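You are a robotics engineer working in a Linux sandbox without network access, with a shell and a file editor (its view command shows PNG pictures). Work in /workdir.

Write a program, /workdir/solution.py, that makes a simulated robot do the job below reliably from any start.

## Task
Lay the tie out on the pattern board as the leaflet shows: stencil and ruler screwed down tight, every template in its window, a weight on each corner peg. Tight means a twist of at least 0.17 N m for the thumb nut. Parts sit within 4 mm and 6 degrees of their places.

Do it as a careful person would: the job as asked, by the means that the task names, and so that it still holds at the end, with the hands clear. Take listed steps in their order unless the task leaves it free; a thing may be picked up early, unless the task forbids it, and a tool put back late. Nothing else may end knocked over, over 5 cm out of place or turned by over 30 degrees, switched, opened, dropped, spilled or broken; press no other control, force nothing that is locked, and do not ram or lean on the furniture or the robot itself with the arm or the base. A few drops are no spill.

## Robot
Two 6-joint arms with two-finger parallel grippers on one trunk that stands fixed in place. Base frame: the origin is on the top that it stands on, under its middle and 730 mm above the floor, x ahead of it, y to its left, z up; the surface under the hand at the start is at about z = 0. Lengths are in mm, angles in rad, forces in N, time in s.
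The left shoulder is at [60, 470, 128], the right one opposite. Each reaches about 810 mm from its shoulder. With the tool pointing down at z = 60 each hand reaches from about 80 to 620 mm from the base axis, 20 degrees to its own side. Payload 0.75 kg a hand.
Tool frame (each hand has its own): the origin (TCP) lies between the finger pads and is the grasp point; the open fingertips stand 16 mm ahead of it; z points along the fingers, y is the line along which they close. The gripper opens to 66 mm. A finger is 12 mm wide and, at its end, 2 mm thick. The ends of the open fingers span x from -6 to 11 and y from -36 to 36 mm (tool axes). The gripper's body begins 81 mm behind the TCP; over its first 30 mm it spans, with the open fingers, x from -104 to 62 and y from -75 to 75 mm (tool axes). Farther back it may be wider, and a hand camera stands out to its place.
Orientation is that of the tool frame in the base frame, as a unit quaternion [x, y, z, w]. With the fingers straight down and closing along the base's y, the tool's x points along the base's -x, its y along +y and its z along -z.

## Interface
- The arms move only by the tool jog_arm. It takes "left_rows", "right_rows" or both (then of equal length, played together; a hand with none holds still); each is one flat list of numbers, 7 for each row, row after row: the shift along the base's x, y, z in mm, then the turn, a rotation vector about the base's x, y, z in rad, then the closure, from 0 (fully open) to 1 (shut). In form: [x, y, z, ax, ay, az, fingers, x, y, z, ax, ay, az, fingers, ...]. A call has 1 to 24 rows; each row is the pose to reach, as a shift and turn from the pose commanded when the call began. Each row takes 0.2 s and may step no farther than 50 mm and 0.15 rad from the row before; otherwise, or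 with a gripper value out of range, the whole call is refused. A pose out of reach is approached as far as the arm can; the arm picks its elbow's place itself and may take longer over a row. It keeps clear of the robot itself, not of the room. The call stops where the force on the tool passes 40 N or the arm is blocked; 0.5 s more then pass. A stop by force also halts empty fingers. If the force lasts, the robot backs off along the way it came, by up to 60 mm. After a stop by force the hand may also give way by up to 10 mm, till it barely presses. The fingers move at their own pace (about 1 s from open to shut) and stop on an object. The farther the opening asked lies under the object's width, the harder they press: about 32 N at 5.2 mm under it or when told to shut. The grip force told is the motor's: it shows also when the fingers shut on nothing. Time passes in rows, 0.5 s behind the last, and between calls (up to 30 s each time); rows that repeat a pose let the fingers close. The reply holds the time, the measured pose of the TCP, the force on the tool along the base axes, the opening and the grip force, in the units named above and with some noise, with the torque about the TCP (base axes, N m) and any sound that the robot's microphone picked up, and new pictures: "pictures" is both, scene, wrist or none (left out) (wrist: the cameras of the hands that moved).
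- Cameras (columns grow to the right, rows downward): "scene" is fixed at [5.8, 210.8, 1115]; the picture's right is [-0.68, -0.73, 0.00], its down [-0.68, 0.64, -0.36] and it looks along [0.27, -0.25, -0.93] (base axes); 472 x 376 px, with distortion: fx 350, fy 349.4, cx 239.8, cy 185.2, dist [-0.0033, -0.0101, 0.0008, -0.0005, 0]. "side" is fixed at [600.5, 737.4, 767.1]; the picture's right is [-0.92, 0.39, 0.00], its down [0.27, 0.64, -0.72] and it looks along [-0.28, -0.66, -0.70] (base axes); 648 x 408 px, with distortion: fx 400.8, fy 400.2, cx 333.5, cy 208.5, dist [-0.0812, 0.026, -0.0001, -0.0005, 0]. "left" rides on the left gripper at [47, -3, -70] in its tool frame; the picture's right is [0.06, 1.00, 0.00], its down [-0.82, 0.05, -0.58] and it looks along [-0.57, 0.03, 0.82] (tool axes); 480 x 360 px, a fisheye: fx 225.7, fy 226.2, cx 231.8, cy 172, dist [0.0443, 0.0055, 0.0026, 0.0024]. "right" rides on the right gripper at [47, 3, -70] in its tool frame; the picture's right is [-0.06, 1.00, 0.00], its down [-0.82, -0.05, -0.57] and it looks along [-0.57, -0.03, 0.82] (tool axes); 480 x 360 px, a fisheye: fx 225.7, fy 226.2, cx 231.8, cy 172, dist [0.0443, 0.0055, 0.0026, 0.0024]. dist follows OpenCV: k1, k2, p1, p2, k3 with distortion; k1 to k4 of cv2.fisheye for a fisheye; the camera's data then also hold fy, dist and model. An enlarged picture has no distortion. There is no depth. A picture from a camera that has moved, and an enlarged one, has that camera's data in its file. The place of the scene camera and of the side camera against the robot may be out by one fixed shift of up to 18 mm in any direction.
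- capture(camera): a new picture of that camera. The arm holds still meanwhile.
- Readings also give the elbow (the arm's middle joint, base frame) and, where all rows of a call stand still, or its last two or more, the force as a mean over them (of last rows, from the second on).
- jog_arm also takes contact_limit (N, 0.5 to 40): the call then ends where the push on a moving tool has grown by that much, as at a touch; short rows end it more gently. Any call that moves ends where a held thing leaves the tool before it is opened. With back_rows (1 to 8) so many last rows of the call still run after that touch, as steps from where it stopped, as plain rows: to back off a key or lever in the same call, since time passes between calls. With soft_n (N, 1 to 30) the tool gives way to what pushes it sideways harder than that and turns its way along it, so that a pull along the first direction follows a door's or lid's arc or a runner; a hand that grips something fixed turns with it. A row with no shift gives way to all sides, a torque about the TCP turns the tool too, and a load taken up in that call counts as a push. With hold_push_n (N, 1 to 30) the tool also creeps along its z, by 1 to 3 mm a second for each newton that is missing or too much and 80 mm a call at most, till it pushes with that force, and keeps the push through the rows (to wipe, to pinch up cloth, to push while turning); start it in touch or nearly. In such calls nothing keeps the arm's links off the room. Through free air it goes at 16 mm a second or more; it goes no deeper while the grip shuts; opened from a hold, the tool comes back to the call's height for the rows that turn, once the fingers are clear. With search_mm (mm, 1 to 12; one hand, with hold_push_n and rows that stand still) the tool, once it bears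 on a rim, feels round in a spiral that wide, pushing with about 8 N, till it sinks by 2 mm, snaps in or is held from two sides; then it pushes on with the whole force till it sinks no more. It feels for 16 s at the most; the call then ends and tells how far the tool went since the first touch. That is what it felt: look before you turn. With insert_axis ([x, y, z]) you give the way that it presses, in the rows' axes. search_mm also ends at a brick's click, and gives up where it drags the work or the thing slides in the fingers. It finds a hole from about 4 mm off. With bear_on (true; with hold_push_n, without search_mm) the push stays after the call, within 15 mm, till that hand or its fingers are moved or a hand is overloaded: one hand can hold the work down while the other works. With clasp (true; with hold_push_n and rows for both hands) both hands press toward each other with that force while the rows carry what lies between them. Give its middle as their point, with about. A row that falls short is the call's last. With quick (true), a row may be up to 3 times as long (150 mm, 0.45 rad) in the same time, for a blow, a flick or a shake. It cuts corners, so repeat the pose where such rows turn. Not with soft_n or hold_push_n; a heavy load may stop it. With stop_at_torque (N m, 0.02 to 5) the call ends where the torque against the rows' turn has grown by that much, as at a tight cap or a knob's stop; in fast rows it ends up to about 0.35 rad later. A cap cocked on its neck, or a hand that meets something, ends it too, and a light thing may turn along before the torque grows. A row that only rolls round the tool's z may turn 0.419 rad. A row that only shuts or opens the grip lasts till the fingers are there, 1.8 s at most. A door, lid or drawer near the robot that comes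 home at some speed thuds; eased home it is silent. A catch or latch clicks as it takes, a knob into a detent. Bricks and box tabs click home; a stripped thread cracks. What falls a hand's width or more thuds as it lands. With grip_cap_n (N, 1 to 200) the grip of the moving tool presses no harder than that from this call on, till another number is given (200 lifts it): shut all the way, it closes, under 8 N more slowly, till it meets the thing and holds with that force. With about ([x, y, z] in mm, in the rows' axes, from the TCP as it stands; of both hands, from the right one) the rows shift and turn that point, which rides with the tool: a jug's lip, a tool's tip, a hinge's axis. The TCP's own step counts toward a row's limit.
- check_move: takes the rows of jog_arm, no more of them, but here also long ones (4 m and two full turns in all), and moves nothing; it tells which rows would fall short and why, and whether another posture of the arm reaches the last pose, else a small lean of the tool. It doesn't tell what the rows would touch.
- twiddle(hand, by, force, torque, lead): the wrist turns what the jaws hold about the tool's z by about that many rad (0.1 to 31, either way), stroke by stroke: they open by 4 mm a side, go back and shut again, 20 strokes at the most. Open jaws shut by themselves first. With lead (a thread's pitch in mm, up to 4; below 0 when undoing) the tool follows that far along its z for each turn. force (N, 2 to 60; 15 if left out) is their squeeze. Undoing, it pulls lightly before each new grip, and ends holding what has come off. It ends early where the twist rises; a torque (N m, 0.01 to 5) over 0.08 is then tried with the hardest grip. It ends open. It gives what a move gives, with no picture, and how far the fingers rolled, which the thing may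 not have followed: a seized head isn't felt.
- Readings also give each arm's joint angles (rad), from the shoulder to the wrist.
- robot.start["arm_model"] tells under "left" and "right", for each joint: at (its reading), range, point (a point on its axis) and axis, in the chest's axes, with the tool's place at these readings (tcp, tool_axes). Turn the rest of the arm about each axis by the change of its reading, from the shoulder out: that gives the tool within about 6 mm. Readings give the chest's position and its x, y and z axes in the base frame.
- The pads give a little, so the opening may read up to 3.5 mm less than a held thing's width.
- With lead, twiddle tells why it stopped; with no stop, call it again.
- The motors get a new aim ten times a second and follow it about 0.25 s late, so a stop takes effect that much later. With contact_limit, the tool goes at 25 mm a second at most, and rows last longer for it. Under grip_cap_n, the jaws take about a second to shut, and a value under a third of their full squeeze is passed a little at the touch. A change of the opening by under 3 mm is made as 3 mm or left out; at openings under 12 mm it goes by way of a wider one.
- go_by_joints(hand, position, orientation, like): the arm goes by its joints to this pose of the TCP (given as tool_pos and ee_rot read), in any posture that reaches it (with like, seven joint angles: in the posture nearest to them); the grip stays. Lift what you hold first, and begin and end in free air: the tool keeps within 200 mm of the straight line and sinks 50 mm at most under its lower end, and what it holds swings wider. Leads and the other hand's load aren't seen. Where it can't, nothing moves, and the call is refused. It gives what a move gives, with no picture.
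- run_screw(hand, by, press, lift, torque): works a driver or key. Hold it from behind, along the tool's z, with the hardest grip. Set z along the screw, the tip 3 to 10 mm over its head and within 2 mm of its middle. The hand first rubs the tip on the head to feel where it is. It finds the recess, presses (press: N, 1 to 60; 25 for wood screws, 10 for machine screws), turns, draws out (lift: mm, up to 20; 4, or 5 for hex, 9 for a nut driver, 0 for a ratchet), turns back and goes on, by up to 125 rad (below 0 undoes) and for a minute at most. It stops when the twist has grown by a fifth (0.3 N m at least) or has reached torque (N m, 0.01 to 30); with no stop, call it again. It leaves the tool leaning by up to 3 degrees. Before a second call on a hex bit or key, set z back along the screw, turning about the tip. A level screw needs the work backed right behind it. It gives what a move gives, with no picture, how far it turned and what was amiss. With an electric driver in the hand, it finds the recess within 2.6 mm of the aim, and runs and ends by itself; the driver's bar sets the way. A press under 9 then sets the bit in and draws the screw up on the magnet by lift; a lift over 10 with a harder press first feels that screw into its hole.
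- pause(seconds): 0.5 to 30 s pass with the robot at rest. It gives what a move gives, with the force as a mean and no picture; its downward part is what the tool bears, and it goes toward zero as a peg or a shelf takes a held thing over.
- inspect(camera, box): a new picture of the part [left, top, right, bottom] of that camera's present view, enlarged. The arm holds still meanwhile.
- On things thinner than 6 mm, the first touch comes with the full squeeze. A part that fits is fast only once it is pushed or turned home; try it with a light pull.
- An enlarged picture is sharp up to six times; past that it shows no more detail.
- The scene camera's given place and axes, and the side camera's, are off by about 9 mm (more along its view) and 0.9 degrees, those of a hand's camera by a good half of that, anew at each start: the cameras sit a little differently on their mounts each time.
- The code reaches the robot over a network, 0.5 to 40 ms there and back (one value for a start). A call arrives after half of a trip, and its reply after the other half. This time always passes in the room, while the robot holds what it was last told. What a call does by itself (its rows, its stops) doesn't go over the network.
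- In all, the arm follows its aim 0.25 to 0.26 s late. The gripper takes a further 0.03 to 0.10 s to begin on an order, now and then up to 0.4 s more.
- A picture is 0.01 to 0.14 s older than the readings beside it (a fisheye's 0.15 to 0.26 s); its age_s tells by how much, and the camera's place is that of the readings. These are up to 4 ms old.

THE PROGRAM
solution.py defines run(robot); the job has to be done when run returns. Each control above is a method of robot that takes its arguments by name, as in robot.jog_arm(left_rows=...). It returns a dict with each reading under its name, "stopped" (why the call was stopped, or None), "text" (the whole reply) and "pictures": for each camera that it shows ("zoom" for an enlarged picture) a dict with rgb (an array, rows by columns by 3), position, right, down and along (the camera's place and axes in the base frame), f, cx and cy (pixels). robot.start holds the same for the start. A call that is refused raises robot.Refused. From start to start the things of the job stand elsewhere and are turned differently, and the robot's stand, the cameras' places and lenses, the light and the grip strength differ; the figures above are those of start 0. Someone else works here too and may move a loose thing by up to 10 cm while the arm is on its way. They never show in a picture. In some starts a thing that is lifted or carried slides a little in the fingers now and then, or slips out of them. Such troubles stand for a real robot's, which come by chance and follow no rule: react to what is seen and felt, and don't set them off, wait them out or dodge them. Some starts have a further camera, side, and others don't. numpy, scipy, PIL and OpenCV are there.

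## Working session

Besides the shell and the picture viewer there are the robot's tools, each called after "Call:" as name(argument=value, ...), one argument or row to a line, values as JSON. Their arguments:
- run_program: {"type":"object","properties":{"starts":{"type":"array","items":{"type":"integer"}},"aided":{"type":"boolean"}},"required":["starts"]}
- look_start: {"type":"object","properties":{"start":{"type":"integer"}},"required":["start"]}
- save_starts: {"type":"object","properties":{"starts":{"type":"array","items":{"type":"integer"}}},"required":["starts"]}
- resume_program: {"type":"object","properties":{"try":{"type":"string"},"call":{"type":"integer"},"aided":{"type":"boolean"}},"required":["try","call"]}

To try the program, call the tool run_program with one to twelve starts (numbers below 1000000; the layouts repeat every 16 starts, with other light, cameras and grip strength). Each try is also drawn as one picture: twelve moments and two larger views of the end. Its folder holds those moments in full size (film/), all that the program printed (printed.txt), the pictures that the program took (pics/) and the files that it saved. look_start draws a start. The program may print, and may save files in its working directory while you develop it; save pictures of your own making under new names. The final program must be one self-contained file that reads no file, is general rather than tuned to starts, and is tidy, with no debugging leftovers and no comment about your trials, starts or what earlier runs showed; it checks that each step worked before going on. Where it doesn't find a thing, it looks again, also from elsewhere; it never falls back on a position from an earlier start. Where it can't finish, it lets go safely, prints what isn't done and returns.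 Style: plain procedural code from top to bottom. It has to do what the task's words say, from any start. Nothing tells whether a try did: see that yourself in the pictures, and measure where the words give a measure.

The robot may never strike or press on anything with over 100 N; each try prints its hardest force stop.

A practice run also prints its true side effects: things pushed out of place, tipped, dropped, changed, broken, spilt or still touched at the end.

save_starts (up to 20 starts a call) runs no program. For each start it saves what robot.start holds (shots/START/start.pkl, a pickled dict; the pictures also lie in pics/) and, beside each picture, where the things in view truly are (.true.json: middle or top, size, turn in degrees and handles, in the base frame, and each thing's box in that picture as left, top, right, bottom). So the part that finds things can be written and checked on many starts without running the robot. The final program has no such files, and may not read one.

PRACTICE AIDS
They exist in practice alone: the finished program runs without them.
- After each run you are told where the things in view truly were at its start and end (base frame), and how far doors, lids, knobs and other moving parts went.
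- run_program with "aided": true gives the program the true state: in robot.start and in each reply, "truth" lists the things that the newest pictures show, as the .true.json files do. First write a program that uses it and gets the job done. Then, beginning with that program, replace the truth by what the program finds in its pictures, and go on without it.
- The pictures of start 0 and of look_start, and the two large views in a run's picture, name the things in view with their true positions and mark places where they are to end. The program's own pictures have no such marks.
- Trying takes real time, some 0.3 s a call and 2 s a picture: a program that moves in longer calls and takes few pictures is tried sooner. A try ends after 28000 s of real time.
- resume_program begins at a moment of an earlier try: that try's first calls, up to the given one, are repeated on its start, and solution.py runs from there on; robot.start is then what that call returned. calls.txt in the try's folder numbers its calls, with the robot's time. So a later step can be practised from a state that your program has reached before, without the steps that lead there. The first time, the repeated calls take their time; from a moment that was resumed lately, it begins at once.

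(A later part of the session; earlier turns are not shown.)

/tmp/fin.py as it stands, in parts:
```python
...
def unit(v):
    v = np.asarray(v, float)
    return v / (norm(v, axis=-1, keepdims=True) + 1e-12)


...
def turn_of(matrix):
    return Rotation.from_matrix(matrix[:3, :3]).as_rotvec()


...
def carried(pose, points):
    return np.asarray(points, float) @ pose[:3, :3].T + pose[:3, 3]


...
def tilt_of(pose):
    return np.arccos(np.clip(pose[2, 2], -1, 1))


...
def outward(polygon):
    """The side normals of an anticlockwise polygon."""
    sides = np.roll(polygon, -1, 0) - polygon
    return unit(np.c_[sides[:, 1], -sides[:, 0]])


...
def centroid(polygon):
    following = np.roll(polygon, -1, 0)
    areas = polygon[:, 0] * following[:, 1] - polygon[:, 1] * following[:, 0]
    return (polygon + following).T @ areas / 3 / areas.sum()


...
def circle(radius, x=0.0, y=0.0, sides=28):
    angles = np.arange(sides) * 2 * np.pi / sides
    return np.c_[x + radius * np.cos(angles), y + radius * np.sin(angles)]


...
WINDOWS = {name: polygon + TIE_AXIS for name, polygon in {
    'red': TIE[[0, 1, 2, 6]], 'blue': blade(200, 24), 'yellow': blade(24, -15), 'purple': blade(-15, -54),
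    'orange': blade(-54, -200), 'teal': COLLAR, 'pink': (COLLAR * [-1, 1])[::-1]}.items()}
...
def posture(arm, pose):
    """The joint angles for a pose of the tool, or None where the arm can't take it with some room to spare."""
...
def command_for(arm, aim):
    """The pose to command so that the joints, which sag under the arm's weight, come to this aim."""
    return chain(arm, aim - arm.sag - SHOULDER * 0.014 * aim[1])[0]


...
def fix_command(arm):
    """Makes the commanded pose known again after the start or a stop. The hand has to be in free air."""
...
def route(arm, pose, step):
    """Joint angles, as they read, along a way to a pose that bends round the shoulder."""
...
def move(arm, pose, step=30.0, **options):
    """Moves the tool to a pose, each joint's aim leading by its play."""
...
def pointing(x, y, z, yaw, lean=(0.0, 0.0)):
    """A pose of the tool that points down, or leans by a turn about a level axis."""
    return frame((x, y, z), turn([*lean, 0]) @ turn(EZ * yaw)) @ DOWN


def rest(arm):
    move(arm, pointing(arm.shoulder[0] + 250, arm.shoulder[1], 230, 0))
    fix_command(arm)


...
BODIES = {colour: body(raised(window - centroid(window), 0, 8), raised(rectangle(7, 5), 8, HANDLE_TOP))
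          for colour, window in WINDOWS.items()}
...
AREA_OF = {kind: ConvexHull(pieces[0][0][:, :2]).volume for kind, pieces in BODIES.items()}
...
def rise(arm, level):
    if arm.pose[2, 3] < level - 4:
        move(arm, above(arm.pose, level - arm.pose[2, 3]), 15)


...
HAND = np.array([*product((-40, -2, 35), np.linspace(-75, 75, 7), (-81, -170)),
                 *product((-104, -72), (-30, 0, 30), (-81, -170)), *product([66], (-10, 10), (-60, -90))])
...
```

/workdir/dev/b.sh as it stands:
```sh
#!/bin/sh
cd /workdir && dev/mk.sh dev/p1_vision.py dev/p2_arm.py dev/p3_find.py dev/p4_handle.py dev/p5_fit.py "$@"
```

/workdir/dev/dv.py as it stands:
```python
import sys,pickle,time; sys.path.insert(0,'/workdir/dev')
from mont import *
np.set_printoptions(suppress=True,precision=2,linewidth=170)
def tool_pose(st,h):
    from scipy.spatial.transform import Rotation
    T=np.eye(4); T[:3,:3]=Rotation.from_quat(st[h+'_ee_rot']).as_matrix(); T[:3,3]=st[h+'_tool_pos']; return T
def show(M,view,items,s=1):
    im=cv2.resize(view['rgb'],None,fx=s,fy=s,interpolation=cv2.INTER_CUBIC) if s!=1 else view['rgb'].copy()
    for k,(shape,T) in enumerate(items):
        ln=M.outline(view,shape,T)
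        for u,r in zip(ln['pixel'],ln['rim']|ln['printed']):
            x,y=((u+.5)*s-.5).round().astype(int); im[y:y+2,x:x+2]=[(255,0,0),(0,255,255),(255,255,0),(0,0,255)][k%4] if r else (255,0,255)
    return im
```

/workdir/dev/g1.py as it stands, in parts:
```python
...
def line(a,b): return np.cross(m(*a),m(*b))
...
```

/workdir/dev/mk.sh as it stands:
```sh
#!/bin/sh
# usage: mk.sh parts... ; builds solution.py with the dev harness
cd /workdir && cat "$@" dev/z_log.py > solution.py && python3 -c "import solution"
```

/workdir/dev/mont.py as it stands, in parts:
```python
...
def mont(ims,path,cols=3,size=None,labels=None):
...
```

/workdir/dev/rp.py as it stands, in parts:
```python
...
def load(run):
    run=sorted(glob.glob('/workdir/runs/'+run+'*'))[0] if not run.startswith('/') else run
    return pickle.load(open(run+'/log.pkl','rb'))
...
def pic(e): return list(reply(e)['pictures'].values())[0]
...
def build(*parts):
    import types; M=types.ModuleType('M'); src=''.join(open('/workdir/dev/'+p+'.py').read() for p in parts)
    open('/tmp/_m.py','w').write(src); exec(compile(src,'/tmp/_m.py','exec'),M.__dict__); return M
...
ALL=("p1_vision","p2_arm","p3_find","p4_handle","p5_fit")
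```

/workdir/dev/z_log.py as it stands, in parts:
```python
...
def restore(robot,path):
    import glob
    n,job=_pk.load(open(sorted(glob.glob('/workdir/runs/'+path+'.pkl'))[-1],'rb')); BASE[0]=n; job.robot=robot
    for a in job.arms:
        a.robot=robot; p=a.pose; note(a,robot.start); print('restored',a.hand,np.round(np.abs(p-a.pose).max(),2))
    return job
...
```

```bash
cd /workdir; grep -n "INSTALL\|STAND\|DROP\|REFUSED\|STOPPED\|at grip\|checkpoint" runs/036_start50/dbg.txt | cut -c1-160 | head -40; echo; grep -n "" runs/036_start42/dbg.txt | sed -n '/checkpoint p9/,$p' | cut -c1-200 | head -50; diff <(grep -A3 '^HAND' dev/old6_p4_handle.py) <(grep -A3 '^HAND' dev/p4_handle.py); grep -A12 '^def room' dev/old6_p4_handle.py
```

```text
24:checkpoint p0 132
25:[132] INSTALL stencil left 0.61 False 32 11.46
27:[138] at grip [1.5  0.24 0.1  0.5 ]
41:checkpoint p1 166
42:[166] INSTALL ruler right 0.0 False 45 0.0
44:[174] at grip [1.   0.54 0.11 0.27]
57:checkpoint p2 195
58:[195] STAND UP left 8.45 54.06 0.0
68:[211] at grip [ 1.67 18.36  0.08  0.16]
70:[213] STAND UP left 9.14 53.88 0.0
72:[216] STAND UP left 9.19 54.12 0.0
85:[231] at grip [ 1.21 19.16  0.04  1.12]
87:[233] STAND UP left 9.89 54.21 0.0
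102:[249] at grip [ 3.17 23.49  0.23  1.24]
104:[251] STAND UP left 10.56 53.9 0.0
106:[254] STAND UP left 10.58 54.05 0.0
108:[257] STAND UP left 11.69 54.13 11.46
109:REFUSED go_by_joints it found no way there; nothing moved
120:[276] at grip [6.65 9.56 0.13 0.31]
122:[278] STAND UP left 11.23 53.73 0.0
123:REFUSED go_by_joints it found no way there; nothing moved
125:[284] STAND UP left 11.28 54.1 0.0
140:[300] at grip [11.08 37.62  2.5   0.56]
142:[302] STAND UP left 11.96 53.91 0.0
144:[305] STAND UP left 11.98 54.03 0.0
159:[321] at grip [ 5.5  33.06  1.25  1.67]
161:[323] STAND UP left 12.65 53.82 0.0
176:[339] at grip [ 4.68 31.12  1.2   0.02]
178:[341] STAND UP left 13.33 53.72 0.0
180:[344] STAND UP left 14.49 54.04 11.46
181:REFUSED go_by_joints it found no way there; nothing moved
189:[363] at grip [95.53 97.8   3.69 16.28]
191:REFUSED go_by_joints it found no way there; nothing moved

313:checkpoint p9 696
314:[696] INSTALL teal right 0.24 True 10 0.0
315:[699] locate teal 0.95 117 0.4 [ 410.06 -275.55    9.75] [1.53 1.13 0.18] 0.24
316:[701] at grip [0.71 1.02 0.05 0.03]
317:[702] closed 8.9 [0.74 1.5  0.04 0.13]
318:[707] hold 0.71 81 0.4 [-0.43  0.36  2.37] [-0.19  0.15  0.16]
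319:[710] set down [1.09 0.77 0.75]
320:[713] INSTALL teal left 0.64 False 10 11.46
321:[722] locate teal 0.96 143 0.41 [141.95  -0.71   1.41] [ 1.   -1.16  0.66] 0.82
322:[725] at grip [1.   0.59 0.17 0.34]
323:[726] closed 8.9 [1.3  0.45 0.28 0.55]
324:  [728] STOPPED stopped in row 4 (left hand): the held thing left the tool; the commanded pose is now the measured one
325:[728] DROPPED teal [143.99   0.58  94.59]
326:[732] spot teal [149.04  -5.15  14.  ] 0.23 63 0.19 20.22 [151.6   -1.82  20.11]
327:[736] spot teal [149.04  -5.04  14.  ] 0.38 73 0.18 31.95 [144.82  -3.74  19.54]
328:[746] spot teal [148.88  -0.58  14.  ] 0.39 54 0.15 18.52 [151.6   -1.52   7.57]
329:[758] spot teal [149.    -4.97  14.  ] 0.54 57 0.16 0.14 [151.13   5.45   0.02]
330:[763] spot teal [150.04  -4.24  14.  ] 0.37 36 0.14 29.32 [149.91  -3.37  16.66]
331:[799] spot teal [149.26  -0.82  14.  ] 0.4 67 0.17 28.7 [147.19   2.25   3.92]
332:[810] spot teal [148.72  -4.49  14.  ] 0.48 49 0.14 0.14 [152.09   5.87   0.11]
333:[815] spot teal [154.69  -5.16  14.  ] 0.48 75 0.19 27.42 [151.22  -6.09   6.32]
334:[850] spot teal [149.61  -0.91  14.  ] 0.41 65 0.17 24.91 [148.4   -0.64   1.37]
335:[861] spot teal [150.    -3.88  14.  ] 0.56 54 0.15 0.09 [152.44   7.91   0.26]
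336:[866] spot teal [151.8   -3.42  14.  ] 0.45 78 0.22 26.3 [154.74  -3.22  18.72]
337:[881] spot teal [151.15  -8.88  14.  ] 0.32 38 0.13 0.26 [141.71  -6.59  -0.05]
338:[902] spot teal [149.43  -0.62  14.  ] 0.42 56 0.16 16.41 [152.11  -3.31   5.98]
339:[913] spot teal [149.25  -4.36  14.  ] 0.56 52 0.15 0.09 [151.92   6.91   0.12]
340:[918] spot teal [151.05  -3.86  14.  ] 0.42 54 0.19 25.33 [149.57  -6.07   5.72]
341:[933] spot teal [150.42  -9.09  14.  ] 0.6 55 0.19 48.58 [153.03 -11.99   5.45]
342:[954] spot teal [149.55  -1.52  14.  ] 0.38 62 0.17 29.67 [146.51   7.38  10.25]
343:[965] spot teal [150.    -4.17  14.  ] 0.38 40 0.11 0.0 [149.54  -3.49   9.03]
344:[970] spot teal [151.34  -4.    14.  ] 0.39 75 0.2 26.35 [155.12  -2.73  20.32]
345:[1005] spot teal [149.04  -1.08  14.  ] 0.41 69 0.18 29.4 [147.51   2.04   4.17]
346:[1016] spot teal [148.69  -4.08  14.  ] 0.54 54 0.16 0.05 [151.8    6.73   0.17]
347:[1021] spot teal [151.01  -3.6   14.  ] 0.33 54 0.24 28.64 [150.45  -0.25  23.27]
348:[1056] spot teal [149.97  -1.05  14.  ] 0.4 58 0.16 17.02 [150.63   6.76  16.7 ]
349:[1067] spot teal [149.87  -4.15  14.  ] 0.49 48 0.14 0.15 [151.77   6.17   0.09]
350:[1072] spot teal [150.81  -3.56  14.  ] 0.35 62 0.18 20.58 [152.65  -1.54  22.46]
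351:[1087] spot teal [150.64  -8.45  14.  ] 0.57 61 0.2 49.33 [154.82 -13.2    9.47]
352:[1108] spot teal [149.63  -0.53  14.  ] 0.42 57 0.16 16.2 [150.51   6.22  15.91]
353:[1119] spot teal [150.39  -5.05  14.  ] 0.47 46 0.13 0.13 [152.58   5.77   0.15]
354:[1124] spot teal [151.5   -4.05  14.  ] 0.44 77 0.21 26.24 [155.17  -3.09  19.59]
355:[1159] spot teal [149.49  -0.99  14.  ] 0.41 56 0.15 17.62 [150.55   5.85  15.9 ]
356:[1170] spot teal [149.46  -3.95  14.  ] 0.42 41 0.13 0.19 [152.11   5.69  -0.  ]
357:[1175] spot teal [153.35  -5.27  14.  ] 0.37 72 0.18 21.34 [152.99  -3.85  15.18]
358:[1210] spot teal [149.9   -1.48  14.  ] 0.42 55 0.16 14.77 [151.9   -1.74   7.67]
359:[1221] spot teal [150.22  -3.67  14.  ] 0.46 45 0.13 0.18 [152.35   6.16   0.19]
360:[1226] spot teal [151.76  -3.81  14.  ] 0.39 77 0.2 25.5 [155.16  -2.92  20.18]
361:[1241] spot teal [150.17  -9.57  14.  ] 0.4 48 0.17 41.17 [152.56 -13.23   9.46]
362:[1262] spot teal [149.76  -1.32  14.  ] 0.39 55 0.16 17.12 [150.58   5.61  15.92]
1c1,2
< HAND = np.array([(x, y, z) for x in np.linspace(-104, 62, 6) for y in np.linspace(-75, 75, 5) for z in (-81, -170)] + [(70, 0, -60)])
---
> HAND = np.array([*product((-40, -2, 35), np.linspace(-75, 75, 7), (-81, -170)),
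>                  *product((-104, -72), (-30, 0, 30), (-81, -170)), *product([66], (-10, 10), (-60, -90))])
3d3
< 
def room(job, arm, pose):
    """How far the hand and what it holds stay from what is on the table, the arm's foot, the trunk and the leaflet."""
    points = carried(pose, HAND)
    gap = (points[:, 2] - np.where(on_board(job, points, 20), 56, np.where(nearness(job, points) < 20, 40, 18))).min()
    if arm.held:
        points = np.vstack([points, carried(pose @ arm.hold, BODIES[arm.held.kind][0][0])])
    x, y, z = carried(inv(job.board), points).T
    return min(gap, norm((points - arm.shoulder)[:, :2], axis=1).min() - 85, norm(points[:, :2], axis=1).min() - 55,
               np.maximum(140 + 0.5 * z - x, np.abs(y) - 220).min())


def strain(job, arm, pose):
    """How awkward a pose is for an arm; infinite where it can't be taken."""
```

```bash
cd /workdir; grep -c "out of reach" runs/028_*/dbg.txt runs/031_*/dbg.txt runs/036_*/dbg.txt | grep -v ":0"; grep -h "DROPPED" runs/028_*/dbg.txt runs/031_*/dbg.txt runs/036_*/dbg.txt; grep -l DROPPED runs/0{28,31,36}_*/dbg.txt; cat > dev/t81.py <<'E'
from rp import *
L=load('036_start42')
ims=[];lab=[]
for i in (722,732,736,746,758,763,933,810):
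    ims.append(pic(L[i])['rgb']); lab.append(str(i))
mont(ims,'/workdir/v/a1.png',4,None,lab)
E
cd dev; python3 t81.py
```

```text
runs/036_start46/dbg.txt:79
runs/036_start48/dbg.txt:9
runs/036_start50/dbg.txt:86
[779] DROPPED pink [ 484.83 -308.17   90.25]
[178] DROPPED ruler [230.84 -15.38  54.53]
[229] DROPPED nut [ 83.51 150.45  85.12]
[806] DROPPED weight [ 229.85 -269.58   57.95]
[853] DROPPED weight [141.97   1.35  30.86]
[341] DROPPED nut [145.88  -3.2   33.7 ]
[890] DROPPED weight [ 221.08 -283.86   82.04]
[1783] DROPPED weight [ 449.3  -159.23   81.33]
[325] DROPPED nut [400.27 326.01  55.09]
[915] DROPPED weight [ 234.19 -286.38   59.22]
[951] DROPPED weight [142.51  -4.52  83.15]
[168] DROPPED ruler [236.53  -5.7   57.13]
[212] DROPPED nut [198.24 241.88  85.04]
[728] DROPPED teal [143.99   0.58  94.59]
[206] DROPPED nut [ 82.76 150.39  84.02]
[318] DROPPED nut [132.77 263.31  86.14]
[389] DROPPED nut [410.08 285.35  50.97]
[1174] DROPPED weight [144.38  -0.86  42.27]
[1185] DROPPED weight [143.65   1.35  42.35]
[326] DROPPED nut [305.16 -51.73  85.63]
[254] DROPPED nut [152.09 261.94  83.29]
runs/028_start15/dbg.txt
runs/028_start22/dbg.txt
runs/028_start27/dbg.txt
runs/031_start28/dbg.txt
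runs/031_start31/dbg.txt
runs/031_start32/dbg.txt
runs/031_start33/dbg.txt
runs/031_start36/dbg.txt
runs/031_start39/dbg.txt
runs/036_start40/dbg.txt
runs/036_start42/dbg.txt
runs/036_start43/dbg.txt
runs/036_start47/dbg.txt
runs/036_start48/dbg.txt
```

View /workdir/v/a1.png

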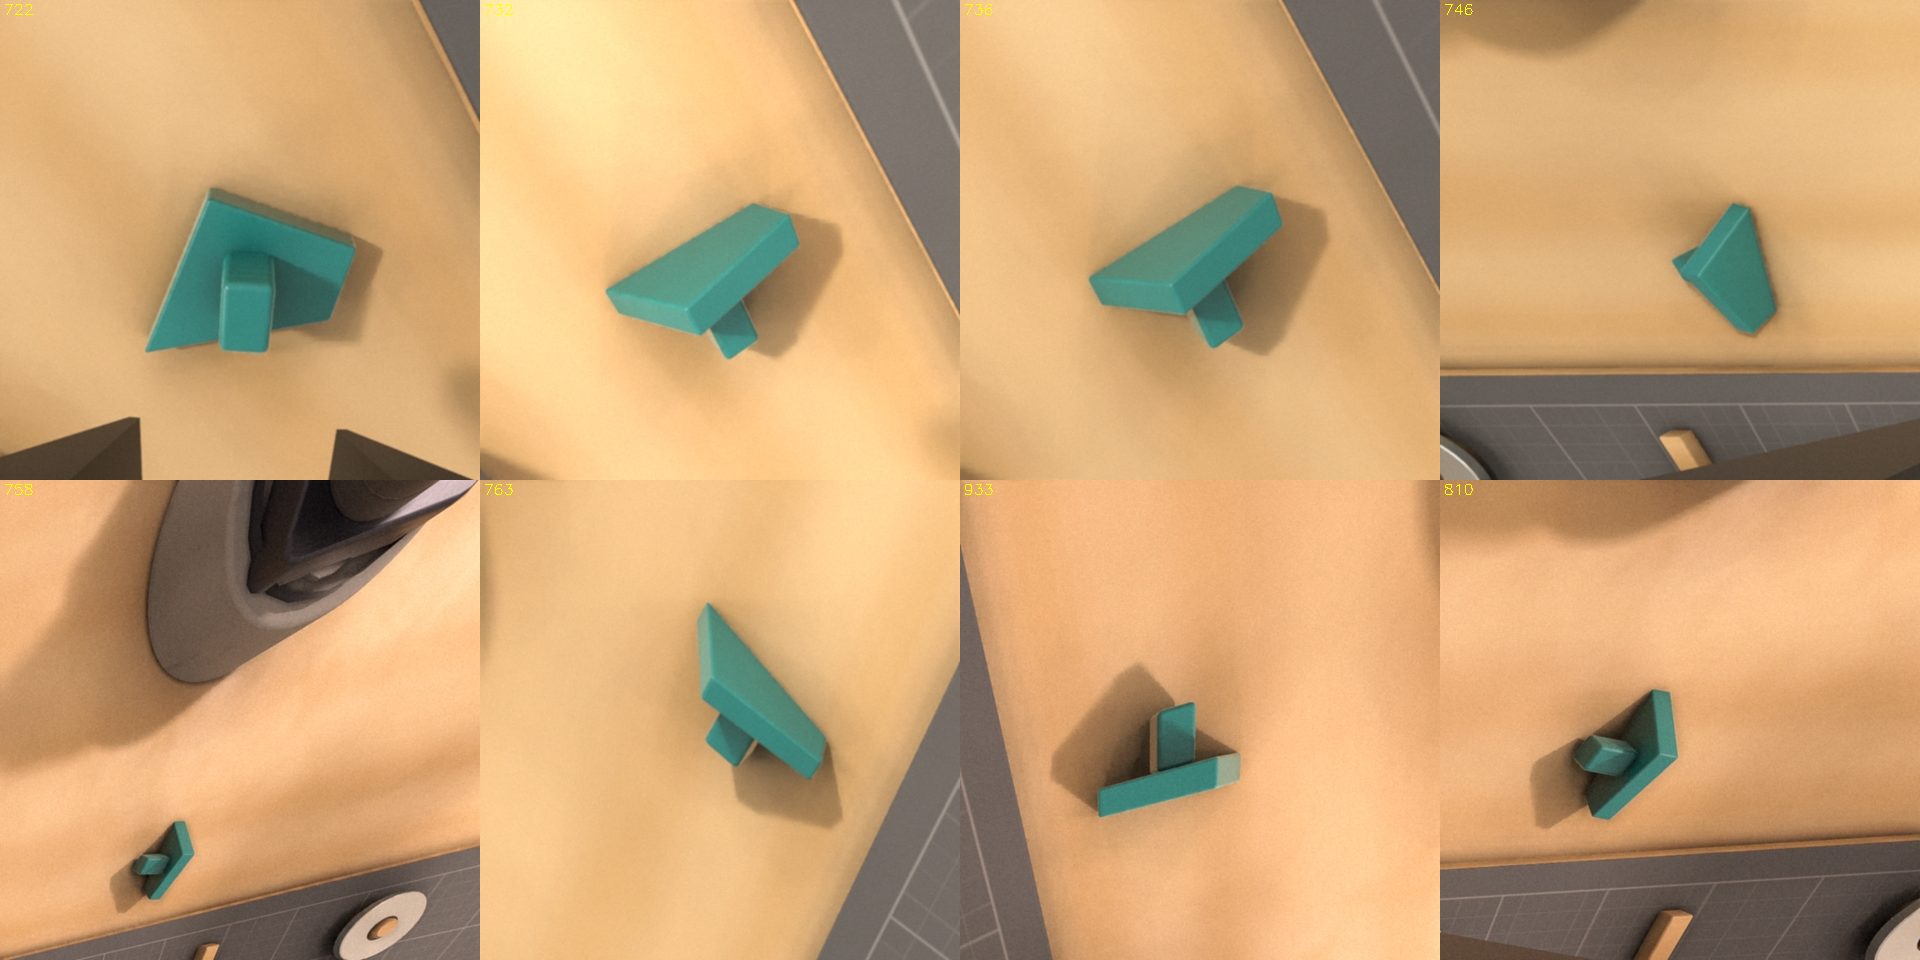

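```bash
cd /workdir; for f in 1_vision 2_arm 3_find 4_handle 5_fit 6_run; do cp dev/p$f.py dev/old7_p$f.py; done
cat > dev/e21.py <<'E'

def run(robot):
    job=restore(robot,'036_start46/cp_p3')
    arm=job.arms[0]; rise(arm,150); rest(arm)
    move(arm,pointing(300,330,150,-0.5)); fix_command(arm)
    rng=np.random.default_rng(1); out=[]
    while len(out)<900:
        if len(out)%3:
            r=rng.uniform(90,230); b=rng.uniform(-1.7,0.6); xy=arm.shoulder[:2]+r*np.array([np.cos(b),np.sin(b)])
        else:
            r=rng.uniform(70,200); b=rng.uniform(-0.8,1.6); xy=r*np.array([np.cos(b),np.sin(b)])
        a=rng.uniform(0,6.28); l=rng.choice([0,0.2,0.38,0.55,0.7])
        p=pointing(*xy,rng.choice([20,30,45,80,110]),rng.uniform(-3.14,3.14),(l*np.cos(a),l*np.sin(a)))
        if posture(arm,p) is None or carried(p,HAND)[:,2].min()<15: continue
        path=route(arm,p,30); path=path[np.unique(np.linspace(0,len(path)-1,12).astype(int))]
        rows=[]
        for q in path:
            c=command_for(arm,q); rows+=[*(c-arm.command)[:3,3],*turn_of(c@inv(arm.command)),0.3]
        try: t=robot.check_move(left_rows=[float(x) for x in rows])['text']
        except robot.Refused as e: t='REF '+str(e)
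        out.append((p,len(path),t))
    _pk.dump(out,open('chk.pkl','wb'))
    print('done')
E
dev/b.sh dev/e21.py; python3 - <<'E'
import pickle,glob,numpy as np
S=[]
for f in glob.glob('/workdir/runs/03[16]_start*/cp_*.pkl'):
    n,job=pickle.load(open(f,'rb')); S+=[a.sag for a in job.arms]
S=np.array(S)*1000; print(len(S)); print(np.percentile(S,[0,1,50,99,100],axis=0).round(1))
E
```

```text
664
[[-10.7   1.3 -21.2 -13.6 -20.4 -22.3]
 [ -7.    5.2 -14.7  -8.6 -11.2 -15.2]
 [ -0.3  11.6  11.6   0.3  -0.8   0.1]
 [  7.2  33.   25.3   7.2  12.5  18. ]
 [  9.2  40.5  41.8  11.9  21.2  31.7]]
```

Call:
resume_program(
  try="036_start46",
  call=334,
)

```text
start 46: the program ran to its end; ended at 525 s after 905 calls; force stops 0; side effects: none; picture: runs/037_start46/film.png
truly, at the start (base frame, mm): pattern board middle [392.0, 20.0, 28.0], turned -89.0 degrees; tie stencil middle [390.0, 432.0, 21.0], turned 158.0 degrees; guide ruler middle [227.0, 16.0, 20.0], turned -89.0 degrees; knot template middle [330.0, -309.0, 21.0], turned -152.0 degrees; upper blade template middle [404.0, -239.0, 21.0], turned -12.0 degrees; middle blade template middle [315.0, -380.0, 21.0], turned -79.0 degrees; lower blade template middle [312.0, -232.0, 21.0], turned -99.0 degrees; tip template middle [451.0, -419.0, 21.0], turned -172.0 degrees; collar template middle [419.0, -310.0, 21.0], turned 145.0 degrees; collar template middle [530.0, -385.0, 17.0], turned 23.0 degrees; pattern weight middle [222.0, 201.0, 20.0], turned -89.0 degrees; pattern weight middle [229.0, -169.0, 20.0], turned -89.0 degrees; pattern weight middle [231.0, -259.0, 20.0], turned -89.0 degrees; pattern weight middle [233.0, -349.0, 20.0], turned -89.0 degrees; thumb nut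 middle [70.0, 120.0, 8.0], turned 63.0 degrees; thumb nut middle [183.0, 424.0, 17.0], turned -43.0 degrees
truly, at the end (base frame, mm): pattern board middle [391.0, 21.0, 28.0], turned -89.0 degrees; tie stencil middle [391.0, 20.0, 37.0], turned -89.0 degrees; guide ruler middle [328.0, 19.0, 31.0], turned -89.0 degrees; knot template middle [330.0, -309.0, 21.0], turned -152.0 degrees; upper blade template middle [404.0, -239.0, 21.0], turned -12.0 degrees; middle blade template middle [315.0, -380.0, 21.0], turned -79.0 degrees; lower blade template middle [312.0, -232.0, 21.0], turned -99.0 degrees; tip template middle [451.0, -419.0, 21.0], turned -172.0 degrees; collar template middle [419.0, -310.0, 21.0], turned 145.0 degrees; collar template middle [531.0, -385.0, 17.0], turned 24.0 degrees; pattern weight middle [222.0, 201.0, 20.0], turned -89.0 degrees; pattern weight middle [229.0, -169.0, 20.0], turned -89.0 degrees; pattern weight middle [231.0, -259.0, 20.0], turned -89.0 degrees; pattern weight middle [233.0, -349.0, 20.0], turned -89.0 degrees; thumb nut middle [326.0, 115.0, 41.0], turned -4.0 degrees; thumb nut middle [183.0, 424.0, 17.0], turned -43.0 degrees
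done
```

```bash
cd /workdir; cat > dev/t82.py <<'E'
from rp import *
import re,collections
from itertools import product
from numpy.linalg import norm,inv
np.set_printoptions(suppress=True,precision=2,linewidth=200)
M=build(*ALL)
C=pickle.load(open('/workdir/runs/037_start46/chk.pkl','rb'))
print(collections.Counter(re.sub(r'[\d.]+','#',t)[:150] for p,n,t in C).most_common(8))
for p,n,t in C[:6]: print(n,t[:400])
E
cd dev; python3 t82.py
```

```text
[('every row is in reach', 649), ("left hand would fall short: row # (row #: the arm would meet the robot's body; short by # mm and # rad; no clear posture reaches the last pose from he", 106), ("left hand would fall short: row #, # (row #: the arm would meet the robot's body; short by # mm and # rad; no clear posture reaches the last pose from", 51), ('left hand would fall short: row # (row #: joint # at its end (# is at the shoulder); short by # mm and # rad; another posture of the arm reaches the l', 30), ('left hand would fall short: row #, # (row #: joint # at its end (# is at the shoulder); short by # mm and # rad; another posture of the arm reaches th', 27), ('left hand would fall short: row #, #, # (row #: joint # at its end (# is at the shoulder); short by # mm and # rad; another posture of the arm reaches', 17), ("left hand would fall short: row # (row #: the arm would meet the robot's body; short by # mm and # rad; another posture of the arm reaches the last po", 7), ('left hand would fall short: row #, # (row #: joint # at its end (# is at the shoulder); short by # mm and # rad; no clear posture reaches the last pos', 3)]
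12 every row is in reach
12 left hand would fall short: row 11, 12 (row 11: joint 6 at its end (1 is at the shoulder); short by 4.0 mm and 0.96 rad; another posture of the arm reaches the last pose)
12 every row is in reach
12 every row is in reach
12 every row is in reach
12 every row is in reach
```

```bash
cd /workdir; cat > dev/t82.py <<'E'
from rp import *
import re,collections
from itertools import product
from numpy.linalg import norm,inv
np.set_printoptions(suppress=True,precision=2,linewidth=200)
M=build(*ALL)
C=pickle.load(open('/workdir/runs/037_start46/chk.pkl','rb'))
n,job=pickle.load(open('/workdir/runs/036_start46/cp_p3.pkl','rb')); arm=job.arms[0]
BOX=np.array([(x, y, z) for x in np.linspace(-104, 62, 6) for y in np.linspace(-75, 75, 5) for z in (-81, -170)] + [(70, 0, -60)])
R=[]
for k,(p,n,t) in enumerate(C):
    if 'at its end' in t: continue
    bad='body' in t
    f=lambda H,c:norm((M.carried(p,H)-c)[:,:2],axis=1).min()
    q=M.posture(arm,p)
    R.append((k%3>0,bad,f(BOX,arm.shoulder),f(M.HAND,arm.shoulder),f(BOX,np.zeros(3)),f(M.HAND,np.zeros(3)),norm(M.carried(p,M.WRIST)-arm.shoulder),norm((M.carried(p,M.WRIST)-arm.shoulder)[:2]),norm((p[:3,3]-arm.shoulder)[:2]),p[2,3],np.degrees(M.tilt_of(p@M.DOWN)),q[2],q[4]))
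R=np.array(R,float)
F=R[R[:,0]==1]; T=R[R[:,0]==0]
print('foot',len(F),F[:,1].sum(),'trunk',len(T),T[:,1].sum())
for name,A,c in (('box',F,2),('cross',F,3),('tbox',T,4),('tcross',T,5)):
    print(name,[(lo,int(A[(A[:,c]>=lo)&(A[:,c]<lo+15),1].sum()),int(((A[:,c]>=lo)&(A[:,c]<lo+15)).sum())) for lo in range(10,170,15)])
print(F[(F[:,1]==1)&(F[:,2]>75)][:,2:])
print(T[(T[:,1]==1)&(T[:,5]>40)][:,2:])
print([ (np.round(M.posture(arm,p),2),t[25:90]) for p,n,t in C if 'at its end' in t][:8]); print(arm.limits)
E
cd dev; python3 t82.py
```

```text
foot 558 127.0 trunk 261 43.0
box [(10, 17, 35), (25, 28, 56), (40, 24, 54), (55, 27, 67), (70, 13, 57), (85, 10, 69), (100, 2, 54), (115, 0, 52), (130, 0, 42), (145, 0, 31), (160, 0, 13)]
cross [(10, 12, 18), (25, 18, 34), (40, 26, 53), (55, 31, 63), (70, 23, 64), (85, 12, 70), (100, 3, 61), (115, 0, 62), (130, 1, 46), (145, 0, 36), (160, 0, 25)]
tbox [(10, 19, 64), (25, 3, 28), (40, 2, 31), (55, 2, 35), (70, 0, 22), (85, 0, 15), (100, 0, 21), (115, 0, 9), (130, 0, 3), (145, 0, 1), (160, 0, 0)]
tcross [(10, 18, 46), (25, 5, 35), (40, 2, 26), (55, 2, 36), (70, 1, 32), (85, 0, 17), (100, 0, 22), (115, 0, 15), (130, 0, 6), (145, 0, 1), (160, 0, 0)]
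[[ 94.69  95.67 507.76 520.96 193.17 185.22 179.79  30.    40.11   2.69   1.05]
 [ 91.11 103.45 229.65 259.03 245.18 235.01 106.53  45.    40.11   2.51   1.38]
 [104.01 132.61 542.05 542.19 278.64 269.74 150.82  45.    40.11   2.38   1.39]
 [ 99.83  99.57 316.21 337.8  243.34 233.09 105.48  45.    40.11   2.51   1.38]
 [ 86.88  87.27 402.19 415.67 229.53 212.24 110.58  45.    31.51   2.56   1.3 ]
 [ 85.67  86.66 437.93 440.75 216.76 198.26 128.38  30.    21.77   2.61   1.12]
 [ 86.66  86.8  472.29 488.29 248.13 215.84 111.44  80.    31.51   2.49   1.46]
 [105.32 113.26 482.11 482.46 276.86 271.37 151.79  30.    40.11   2.39   1.34]
 [ 90.42  90.22 368.13 392.93 228.15 221.45 124.21  30.    40.11   2.57   1.26]
 [ 75.24  74.94 251.26 286.91 206.88 197.24 129.23  20.    31.51   2.64   1.11]
 [ 87.35  87.26 359.07 359.11 212.37 205.16 141.84  30.    40.11   2.62   1.19]
 [ 93.58  93.81 212.89 225.36 229.83 225.41 119.04  20.    40.11   2.56   1.23]
 [ 76.78  78.78 304.66 330.02 226.72 219.98  91.7   30.    40.11   2.57   1.3 ]
 [ 84.79  84.29 370.93 396.76 227.6  220.89 100.93  30.    40.11   2.57   1.29]
 [ 81.53  81.16 439.57 446.82 232.39 221.64  95.    45.    40.11   2.55   1.37]
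 [ 81.67  92.88 310.67 332.27 244.3  234.1  105.34  45.    40.11   2.51   1.38]
 [ 80.51  81.23 422.86 436.91 223.24 211.18 106.81  30.    31.51   2.58   1.23]
 [ 89.2   87.55 277.1  291.18 218.89 211.91 127.78  30.    40.11   2.6    1.23]
 [ 79.16  79.43 236.87 267.96 173.65 149.75 187.11  20.    11.46   2.76   0.61]
 [ 84.   100.39 449.39 457.82 241.11 234.78 108.72  30.    40.11   2.52   1.31]
 [ 78.87  81.49 223.42 230.5  244.69 221.08  93.77  80.    40.11   2.51   1.53]]
[[216.15 249.26  61.04  63.42 331.43 319.7  388.69  45.    31.51   2.18   0.65]
 [393.23 396.13  21.68  41.63 471.87 465.44 520.86  20.    21.77   1.55   0.81]
 [258.86 294.36  44.08  44.13 384.34 379.24 412.18  20.    31.51   1.96   0.87]
 [281.99 307.26  59.59  60.57 334.62 331.6  414.18  20.    40.11   2.17   0.64]
 [236.78 256.57  52.43  73.53 353.44 346.46 347.3   45.    40.11   2.09   1.11]]
[(array([-0.53, -0.1 ,  2.49,  0.25,  1.27,  2.65]), 't: row 11, 12 (row 11: joint 6 at its end (1 is at the shoulder);'), (array([ 1.99, -0.77,  2.71, -0.21,  1.16, -2.11]), 't: row 11, 12 (row 11: joint 6 at its end (1 is at the shoulder);'), (array([ 1.85, -0.12,  2.68, -0.76,  1.04, -1.81]), 't: row 11, 12 (row 11: joint 6 at its end (1 is at the shoulder);'), (array([ 1.44,  0.44,  1.47, -0.17,  1.35, -2.85]), 't: row 11, 12 (row 11: joint 6 at its end (1 is at the shoulder);'), (array([ 1.26, -0.58,  2.66, -0.43,  1.08, -2.54]), 't: row 11, 12 (row 11: joint 6 at its end (1 is at the shoulder);'), (array([-0.86, -0.1 ,  2.27,  0.28,  1.62,  2.55]), 't: row 10, 11, 12 (row 10: joint 6 at its end (1 is at the should'), (array([ 1.42, -0.6 ,  2.62, -0.  ,  1.12, -2.77]), 't: row 11, 12 (row 11: joint 6 at its end (1 is at the shoulder);'), (array([ 2.22,  0.04,  2.47, -0.97,  0.9 , -2.01]), 't: row 10,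 11, 12 (row 10: joint 6 at its end (1 is at the should')]
[[-3.05  3.05]
 [-1.82  1.22]
 [ 0.03  3.11]
 [-3.05  3.05]
 [-1.83  2.2 ]
 [-3.05  3.05]]
```

```bash
cd /workdir; cat > dev/t83.py <<'E'
from rp import *
from itertools import product
from numpy.linalg import norm,inv
np.set_printoptions(suppress=True,precision=2,linewidth=200)
M=build(*ALL)
C=pickle.load(open('/workdir/runs/037_start46/chk.pkl','rb'))
n,job=pickle.load(open('/workdir/runs/036_start46/cp_p3.pkl','rb')); arm=job.arms[0]
S=[(p,'body' in t) for k,(p,n,t) in enumerate(C) if k%3 and 'at its end' not in t]
im=np.full((900,1800,3),255,np.uint8)
FING=np.array([(x,y,z) for x,y,z in [(3,26,16),(3,-26,16),(-20,45,-45),(20,45,-45),(-20,-45,-45),(20,-45,-45)]],float)
H=np.vstack([M.HAND,FING])
for p,bad in S:
    if bad: continue
    P=M.carried(p,H)-arm.shoulder*[1,1,0]
    for x,y,z in P:
        if z<60: cv2.circle(im,(int(450-2*y),int(600-2*x)),2,(0,0,255) if z<35 else (0,160,0),-1)
        r=np.hypot(x,y); cv2.circle(im,(int(950+3*r),int(880-3*z)),1,(0,0,0),-1)
for r in (50,100,150):
    cv2.circle(im,(450,600),2*r,(0,0,0),1); cv2.line(im,(950+3*r,0),(950+3*r,900),(255,0,0),1); cv2.line(im,(950,880-3*r),(1800,880-3*r),(255,0,0),1)
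cv2.line(im,(950,0),(950,900),(255,0,0),1)
cv2.imwrite('/workdir/v/a1.png',im)
bad=np.array([b for p,b in S])
d=np.array([norm((M.carried(p,H)-arm.shoulder)[:,:2],axis=1).min() for p,b in S])
print([(lo,int(bad[(d>=lo)&(d<lo+10)].sum()),int(((d>=lo)&(d<lo+10)).sum())) for lo in range(10,170,10)])
for p,b in S:
    P=M.carried(p,H)-arm.shoulder*[1,1,0]; r=norm(P[:,:2],axis=1)
    if b and r.min()>85: print(H[r.argmin()],P[r.argmin()],p[:3,3]-arm.shoulder*[1,1,0],M.posture(arm,p))
E
cd dev; python3 t83.py
```

```text
[(10, 8, 13), (20, 5, 12), (30, 17, 27), (40, 18, 34), (50, 16, 35), (60, 25, 50), (70, 19, 45), (80, 12, 44), (90, 4, 44), (100, 0, 41), (110, 1, 44), (120, 0, 42), (130, 1, 28), (140, 0, 25), (150, 0, 24), (160, 0, 21)]
[ -2.  75. -81.] [80.98 50.95 89.77] [173.69  46.4   30.  ] [-0.98 -0.13  2.69  0.76  1.05  0.61]
[-40.  75. -81.] [123.79  47.56 160.64] [143.95  45.    45.  ] [-0.55  0.05  2.38  0.19  1.39  2.05]
[ 35.  75. -81.] [ 81.93 -28.24 135.91] [127.3 -16.6  30. ] [-0.03 -0.22  2.61  0.11  1.12  1.31]
[-104.   30.  -81.] [110.57  24.55 154.32] [151.5   -9.31  30.  ] [-0.18  0.1   2.39  0.18  1.34  2.57]
[  35.  -75. -170.] [  3.1  -89.06 198.31] [ -11.38 -150.27   20.  ] [ 1.18 -0.3   2.72  0.44  0.93 -1.14]
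[ 35.  75. -81.] [ 69.75 -57.22 122.24] [123.58 -12.45  30.  ] [ 0.61 -0.03  2.57 -0.33  1.26  1.81]
[  3. -26.  16.] [ 75.95 -52.77  81.83] [ 67.6  -82.23  80.  ] [ 1.14 -0.18  2.48 -0.14  1.52 -2.2 ]
[ -2. -75. -81.] [ 80.19 -34.41 114.99] [  97.93 -102.62   30.  ] [ 0.14 -0.07  2.62  0.49  1.19 -2.25]
[ 3. 26. 16.] [-13.69 -89.18  20.99] [  -6.11 -118.89   20.  ] [1.17 0.02 2.56 0.28 1.23 1.01]
[ 66.  10. -60.] [ 41.2  -77.25 107.17] [  35.57 -122.73   30.  ] [ 0.69 -0.05  2.6   0.39  1.23 -0.27]
[ 3. 26. 16.] [80.53 30.83 33.35] [107.46  16.52  30.  ] [ 0.01  0.01  2.52 -0.09  1.31  0.98]
```

View /workdir/v/a1.png

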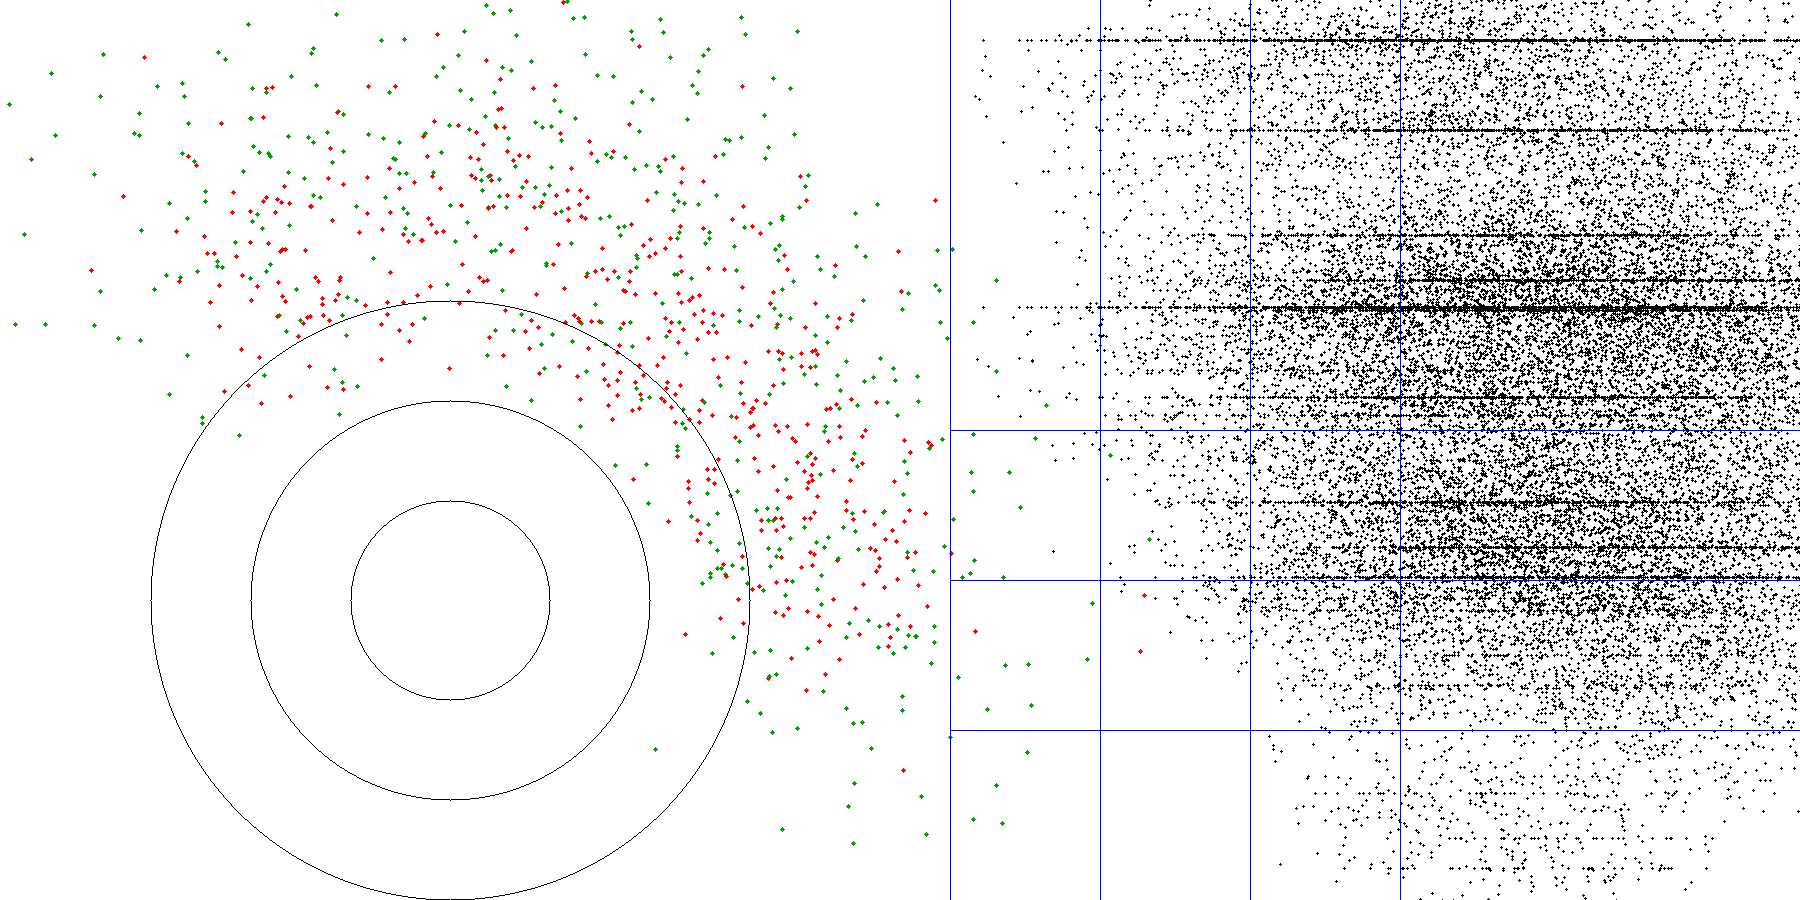

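```bash
cd /workdir; cat > dev/t84.py <<'E'
from rp import *
from numpy.linalg import norm,inv
from scipy.spatial import ConvexHull
np.set_printoptions(suppress=True,precision=1,linewidth=200)
M=build(*ALL)
for kind,w in M.WINDOWS.items():
    P=np.vstack([c for c,_ in M.BODIES[kind]]); h=ConvexHull(P); A=M.AREA_OF[kind]
    com=np.array([0,0,(A*8*4+2240*16)/(A*8+2240)])
    poly=w-M.centroid(w); print(kind,'area',round(A),'com',com[2].round(1),'edge dist',(M.outward(poly)*poly).sum(1))
    out=[]
    for eq in np.unique(h.equations.round(4),axis=0):
        n=eq[:3]; on=P[np.abs(P@n+eq[3])<0.05]; e1=M.unit(np.cross(n,[0.3,0.5,0.8])); e2=np.cross(n,e1)
        f=ConvexHull(np.c_[on@e1,on@e2]); m=-(f.equations[:,:2]@[com@e1,com@e2]+f.equations[:,2]).max()
        out.append((round(np.degrees(np.arccos(-n[2]))),round(m,1),round(-(com@n+eq[3]),1)))
    print('   ',sorted(o for o in out if o[1]>0),' unstable',len([o for o in out if o[1]<=0]))
E
cd dev; python3 t84.py; cat t65.py | head -40
```

```text
red area 1188 com 6.3 edge dist [16.4 16.4 19.6 16.4]
    [(0, np.float64(16.4), np.float64(6.3)), (90, np.float64(1.7), np.float64(16.4)), (90, np.float64(1.7), np.float64(16.4)), (90, np.float64(1.7), np.float64(16.4)), (90, np.float64(1.7), np.float64(19.6)), (118, np.float64(6.1), np.float64(15.3)), (118, np.float64(6.1), np.float64(15.3)), (125, np.float64(8.1), np.float64(14.3)), (132, np.float64(9.0), np.float64(15.6)), (180, np.float64(5.0), np.float64(17.7))]  unstable 2
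blue area 1203 com 6.3 edge dist [16.4 17.2 13.6 21.8]
    [(0, np.float64(13.6), np.float64(6.3)), (90, np.float64(1.7), np.float64(13.6)), (90, np.float64(1.7), np.float64(16.4)), (90, np.float64(1.7), np.float64(17.2)), (90, np.float64(1.7), np.float64(21.8)), (110, np.float64(3.1), np.float64(13.4)), (119, np.float64(5.3), np.float64(15.2)), (121, np.float64(7.5), np.float64(15.6)), (136, np.float64(8.2), np.float64(16.3)), (144, np.float64(0.8), np.float64(17.3)), (180, np.float64(5.0), np.float64(17.7))]  unstable 2
yellow area 1621 com 5.8 edge dist [22.1 17.  19.3 18.6]
    [(0, np.float64(17.0), np.float64(5.8)), (90, np.float64(2.2), np.float64(17.0)), (90, np.float64(2.2), np.float64(18.6)), (90, np.float64(2.2), np.float64(19.3)), (90, np.float64(2.2), np.float64(22.1)), (121, np.float64(6.8), np.float64(15.7)), (125, np.float64(7.0), np.float64(16.5)), (126, np.float64(6.6), np.float64(16.9)), (132, np.float64(1.7), np.float64(17.9)), (136, np.float64(0.6), np.float64(18.0)), (146, np.float64(1.2), np.float64(17.9)), (147, np.float64(0.6), np.float64(18.0)), (180, np.float64(5.0), np.float64(18.2))]  unstable 1
purple area 2066 com 5.4 edge dist [28.  17.2 41.7 24.6 18.4]
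    [(0, np.float64(17.2), np.float64(5.4)), (90, np.float64(2.6), np.float64(17.2)), (90, np.float64(2.6), np.float64(18.4)), (90, np.float64(2.6), np.float64(24.6)), (90, np.float64(2.6), np.float64(28.0)), (121, np.float64(6.7), np.float64(16.0)), (124, np.float64(8.0), np.float64(16.6)), (137, np.float64(4.0), np.float64(18.8)), (144, np.float64(2.8), np.float64(19.2)), (148, np.float64(1.0), np.float64(18.4)), (149, np.float64(0.6), np.float64(18.5)), (180, np.float64(5.0), np.float64(18.6))]  unstable 4
orange area 1846 com 5.6 edge dist [27.3 17.7 23.9 16.8]
    [(0, np.float64(16.8), np.float64(5.6)), (90, np.float64(2.4), np.float64(16.8)), (90, np.float64(2.4), np.float64(17.7)), (90, np.float64(2.4), np.float64(23.9)), (120, np.float64(6.4), np.float64(15.7)), (120, np.float64(6.7), np.float64(16.6)), (134, np.float64(4.8), np.float64(18.9)), (141, np.float64(2.5), np.float64(18.7)), (146, np.float64(0.4), np.float64(18.1)), (149, np.float64(3.4), np.float64(19.4)), (150, np.float64(5.0), np.float64(18.4)), (180, np.float64(5.0), np.float64(18.4))]  unstable 2
teal area 907 com 6.8 edge dist [14.2 14.6 11.3 20. ]
    [(0, np.float64(11.3), np.float64(6.8)), (90, np.float64(1.2), np.float64(11.3)), (90, np.float64(1.2), np.float64(14.2)), (90, np.float64(1.2), np.float64(14.6)), (90, np.float64(1.2), np.float64(20.0)), (102, np.float64(1.2), np.float64(11.3)), (111, np.float64(4.0), np.float64(13.6)), (115, np.float64(5.0), np.float64(13.8)), (131, np.float64(1.6), np.float64(15.9)), (137, np.float64(1.1), np.float64(15.9)), (180, np.float64(5.0), np.float64(17.2))]  unstable 3
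pink area 907 com 6.8 edge dist [11.3 14.6 14.2 20. ]
    [(0, np.float64(11.3), np.float64(6.8)), (90, np.float64(1.2), np.float64(11.3)), (90, np.float64(1.2), np.float64(14.2)), (90, np.float64(1.2), np.float64(14.6)), (90, np.float64(1.2), np.float64(20.0)), (102, np.float64(1.2), np.float64(11.3)), (111, np.float64(4.0), np.float64(13.6)), (115, np.float64(5.0), np.float64(13.8)), (131, np.float64(1.6), np.float64(15.9)), (137, np.float64(1.1), np.float64(15.9)), (180, np.float64(5.0), np.float64(17.2))]  unstable 3
# regression of recognise on logged close-ups
from rp import *
from numpy.linalg import inv,norm
import re
M=build(*ALL)
NAME={'red':'knot','blue':'upper','yellow':'middle','purple':'lower','orange':'tip','teal':'collar','pink':'collar','nut':'nut','weight':'weight','stencil':'stencil','ruler':'ruler'}
kinds=sys.argv[1].split(',')
log=[]
_l=M.likelier
def lk(a,b): log.append((a,b)); return _l(a,b)
M.likelier=lk
for run in sys.argv[2:]:
    L=load(run); V={v['i']:v for v in views(run)}
    dz=0.8 if int(run[:3])<=24 else 0
    for line in open(glob.glob('/workdir/runs/'+run+'*')[0]+'/printed.txt'):
        m=re.match(r'\[(\d+)\] (spot|locate) (\w+) (.*)',line)
        if not m or not(m[3] in kinds or kinds==['t'] and m[3] in M.WINDOWS): continue
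        i,kind=int(m[1]),m[3]
        if i not in V: continue
        vec=[np.array(x.split(),float) for x in re.findall(r'\[([^\]]*)\]',m[4])]
        place=vec[0] if m[2]=='spot' else vec[0]-vec[1]+[0,0,10 if kind=='nut' else 5]
        w=rebuilt(M,L,V[i]); w['eye']=M.frame((0,0,dz))@w['eye']
        log.clear(); f=M.recognise(w,kind,place+[0,0,dz]); log or log.append((f,))
        tr=sorted([t for t in L[i]['r'].get('truth') or [] if NAME[kind] in t['name']],key=lambda t:norm(np.array(t['centre'])-place))
        t=tr[0] if tr else None
        print(run[1:],i,m[2],kind,' | '.join('%.2f %3d %.2f z%.1f t%.0f'%(g['share'],g['count'],g['merit'],M.lowest(kind,g['pose']),np.degrees(M.tilt_of(g['pose']))) for g in (log[-1] if log else [f]) if 'pose' in g),'=> %.0f'%np.degrees(M.tilt_of(f['pose'])),'OK' if M.convincing(f) else 'no',t and (t['centre'][2],t['tilt'],round(norm((t['centre']-place)[:2]))))
```

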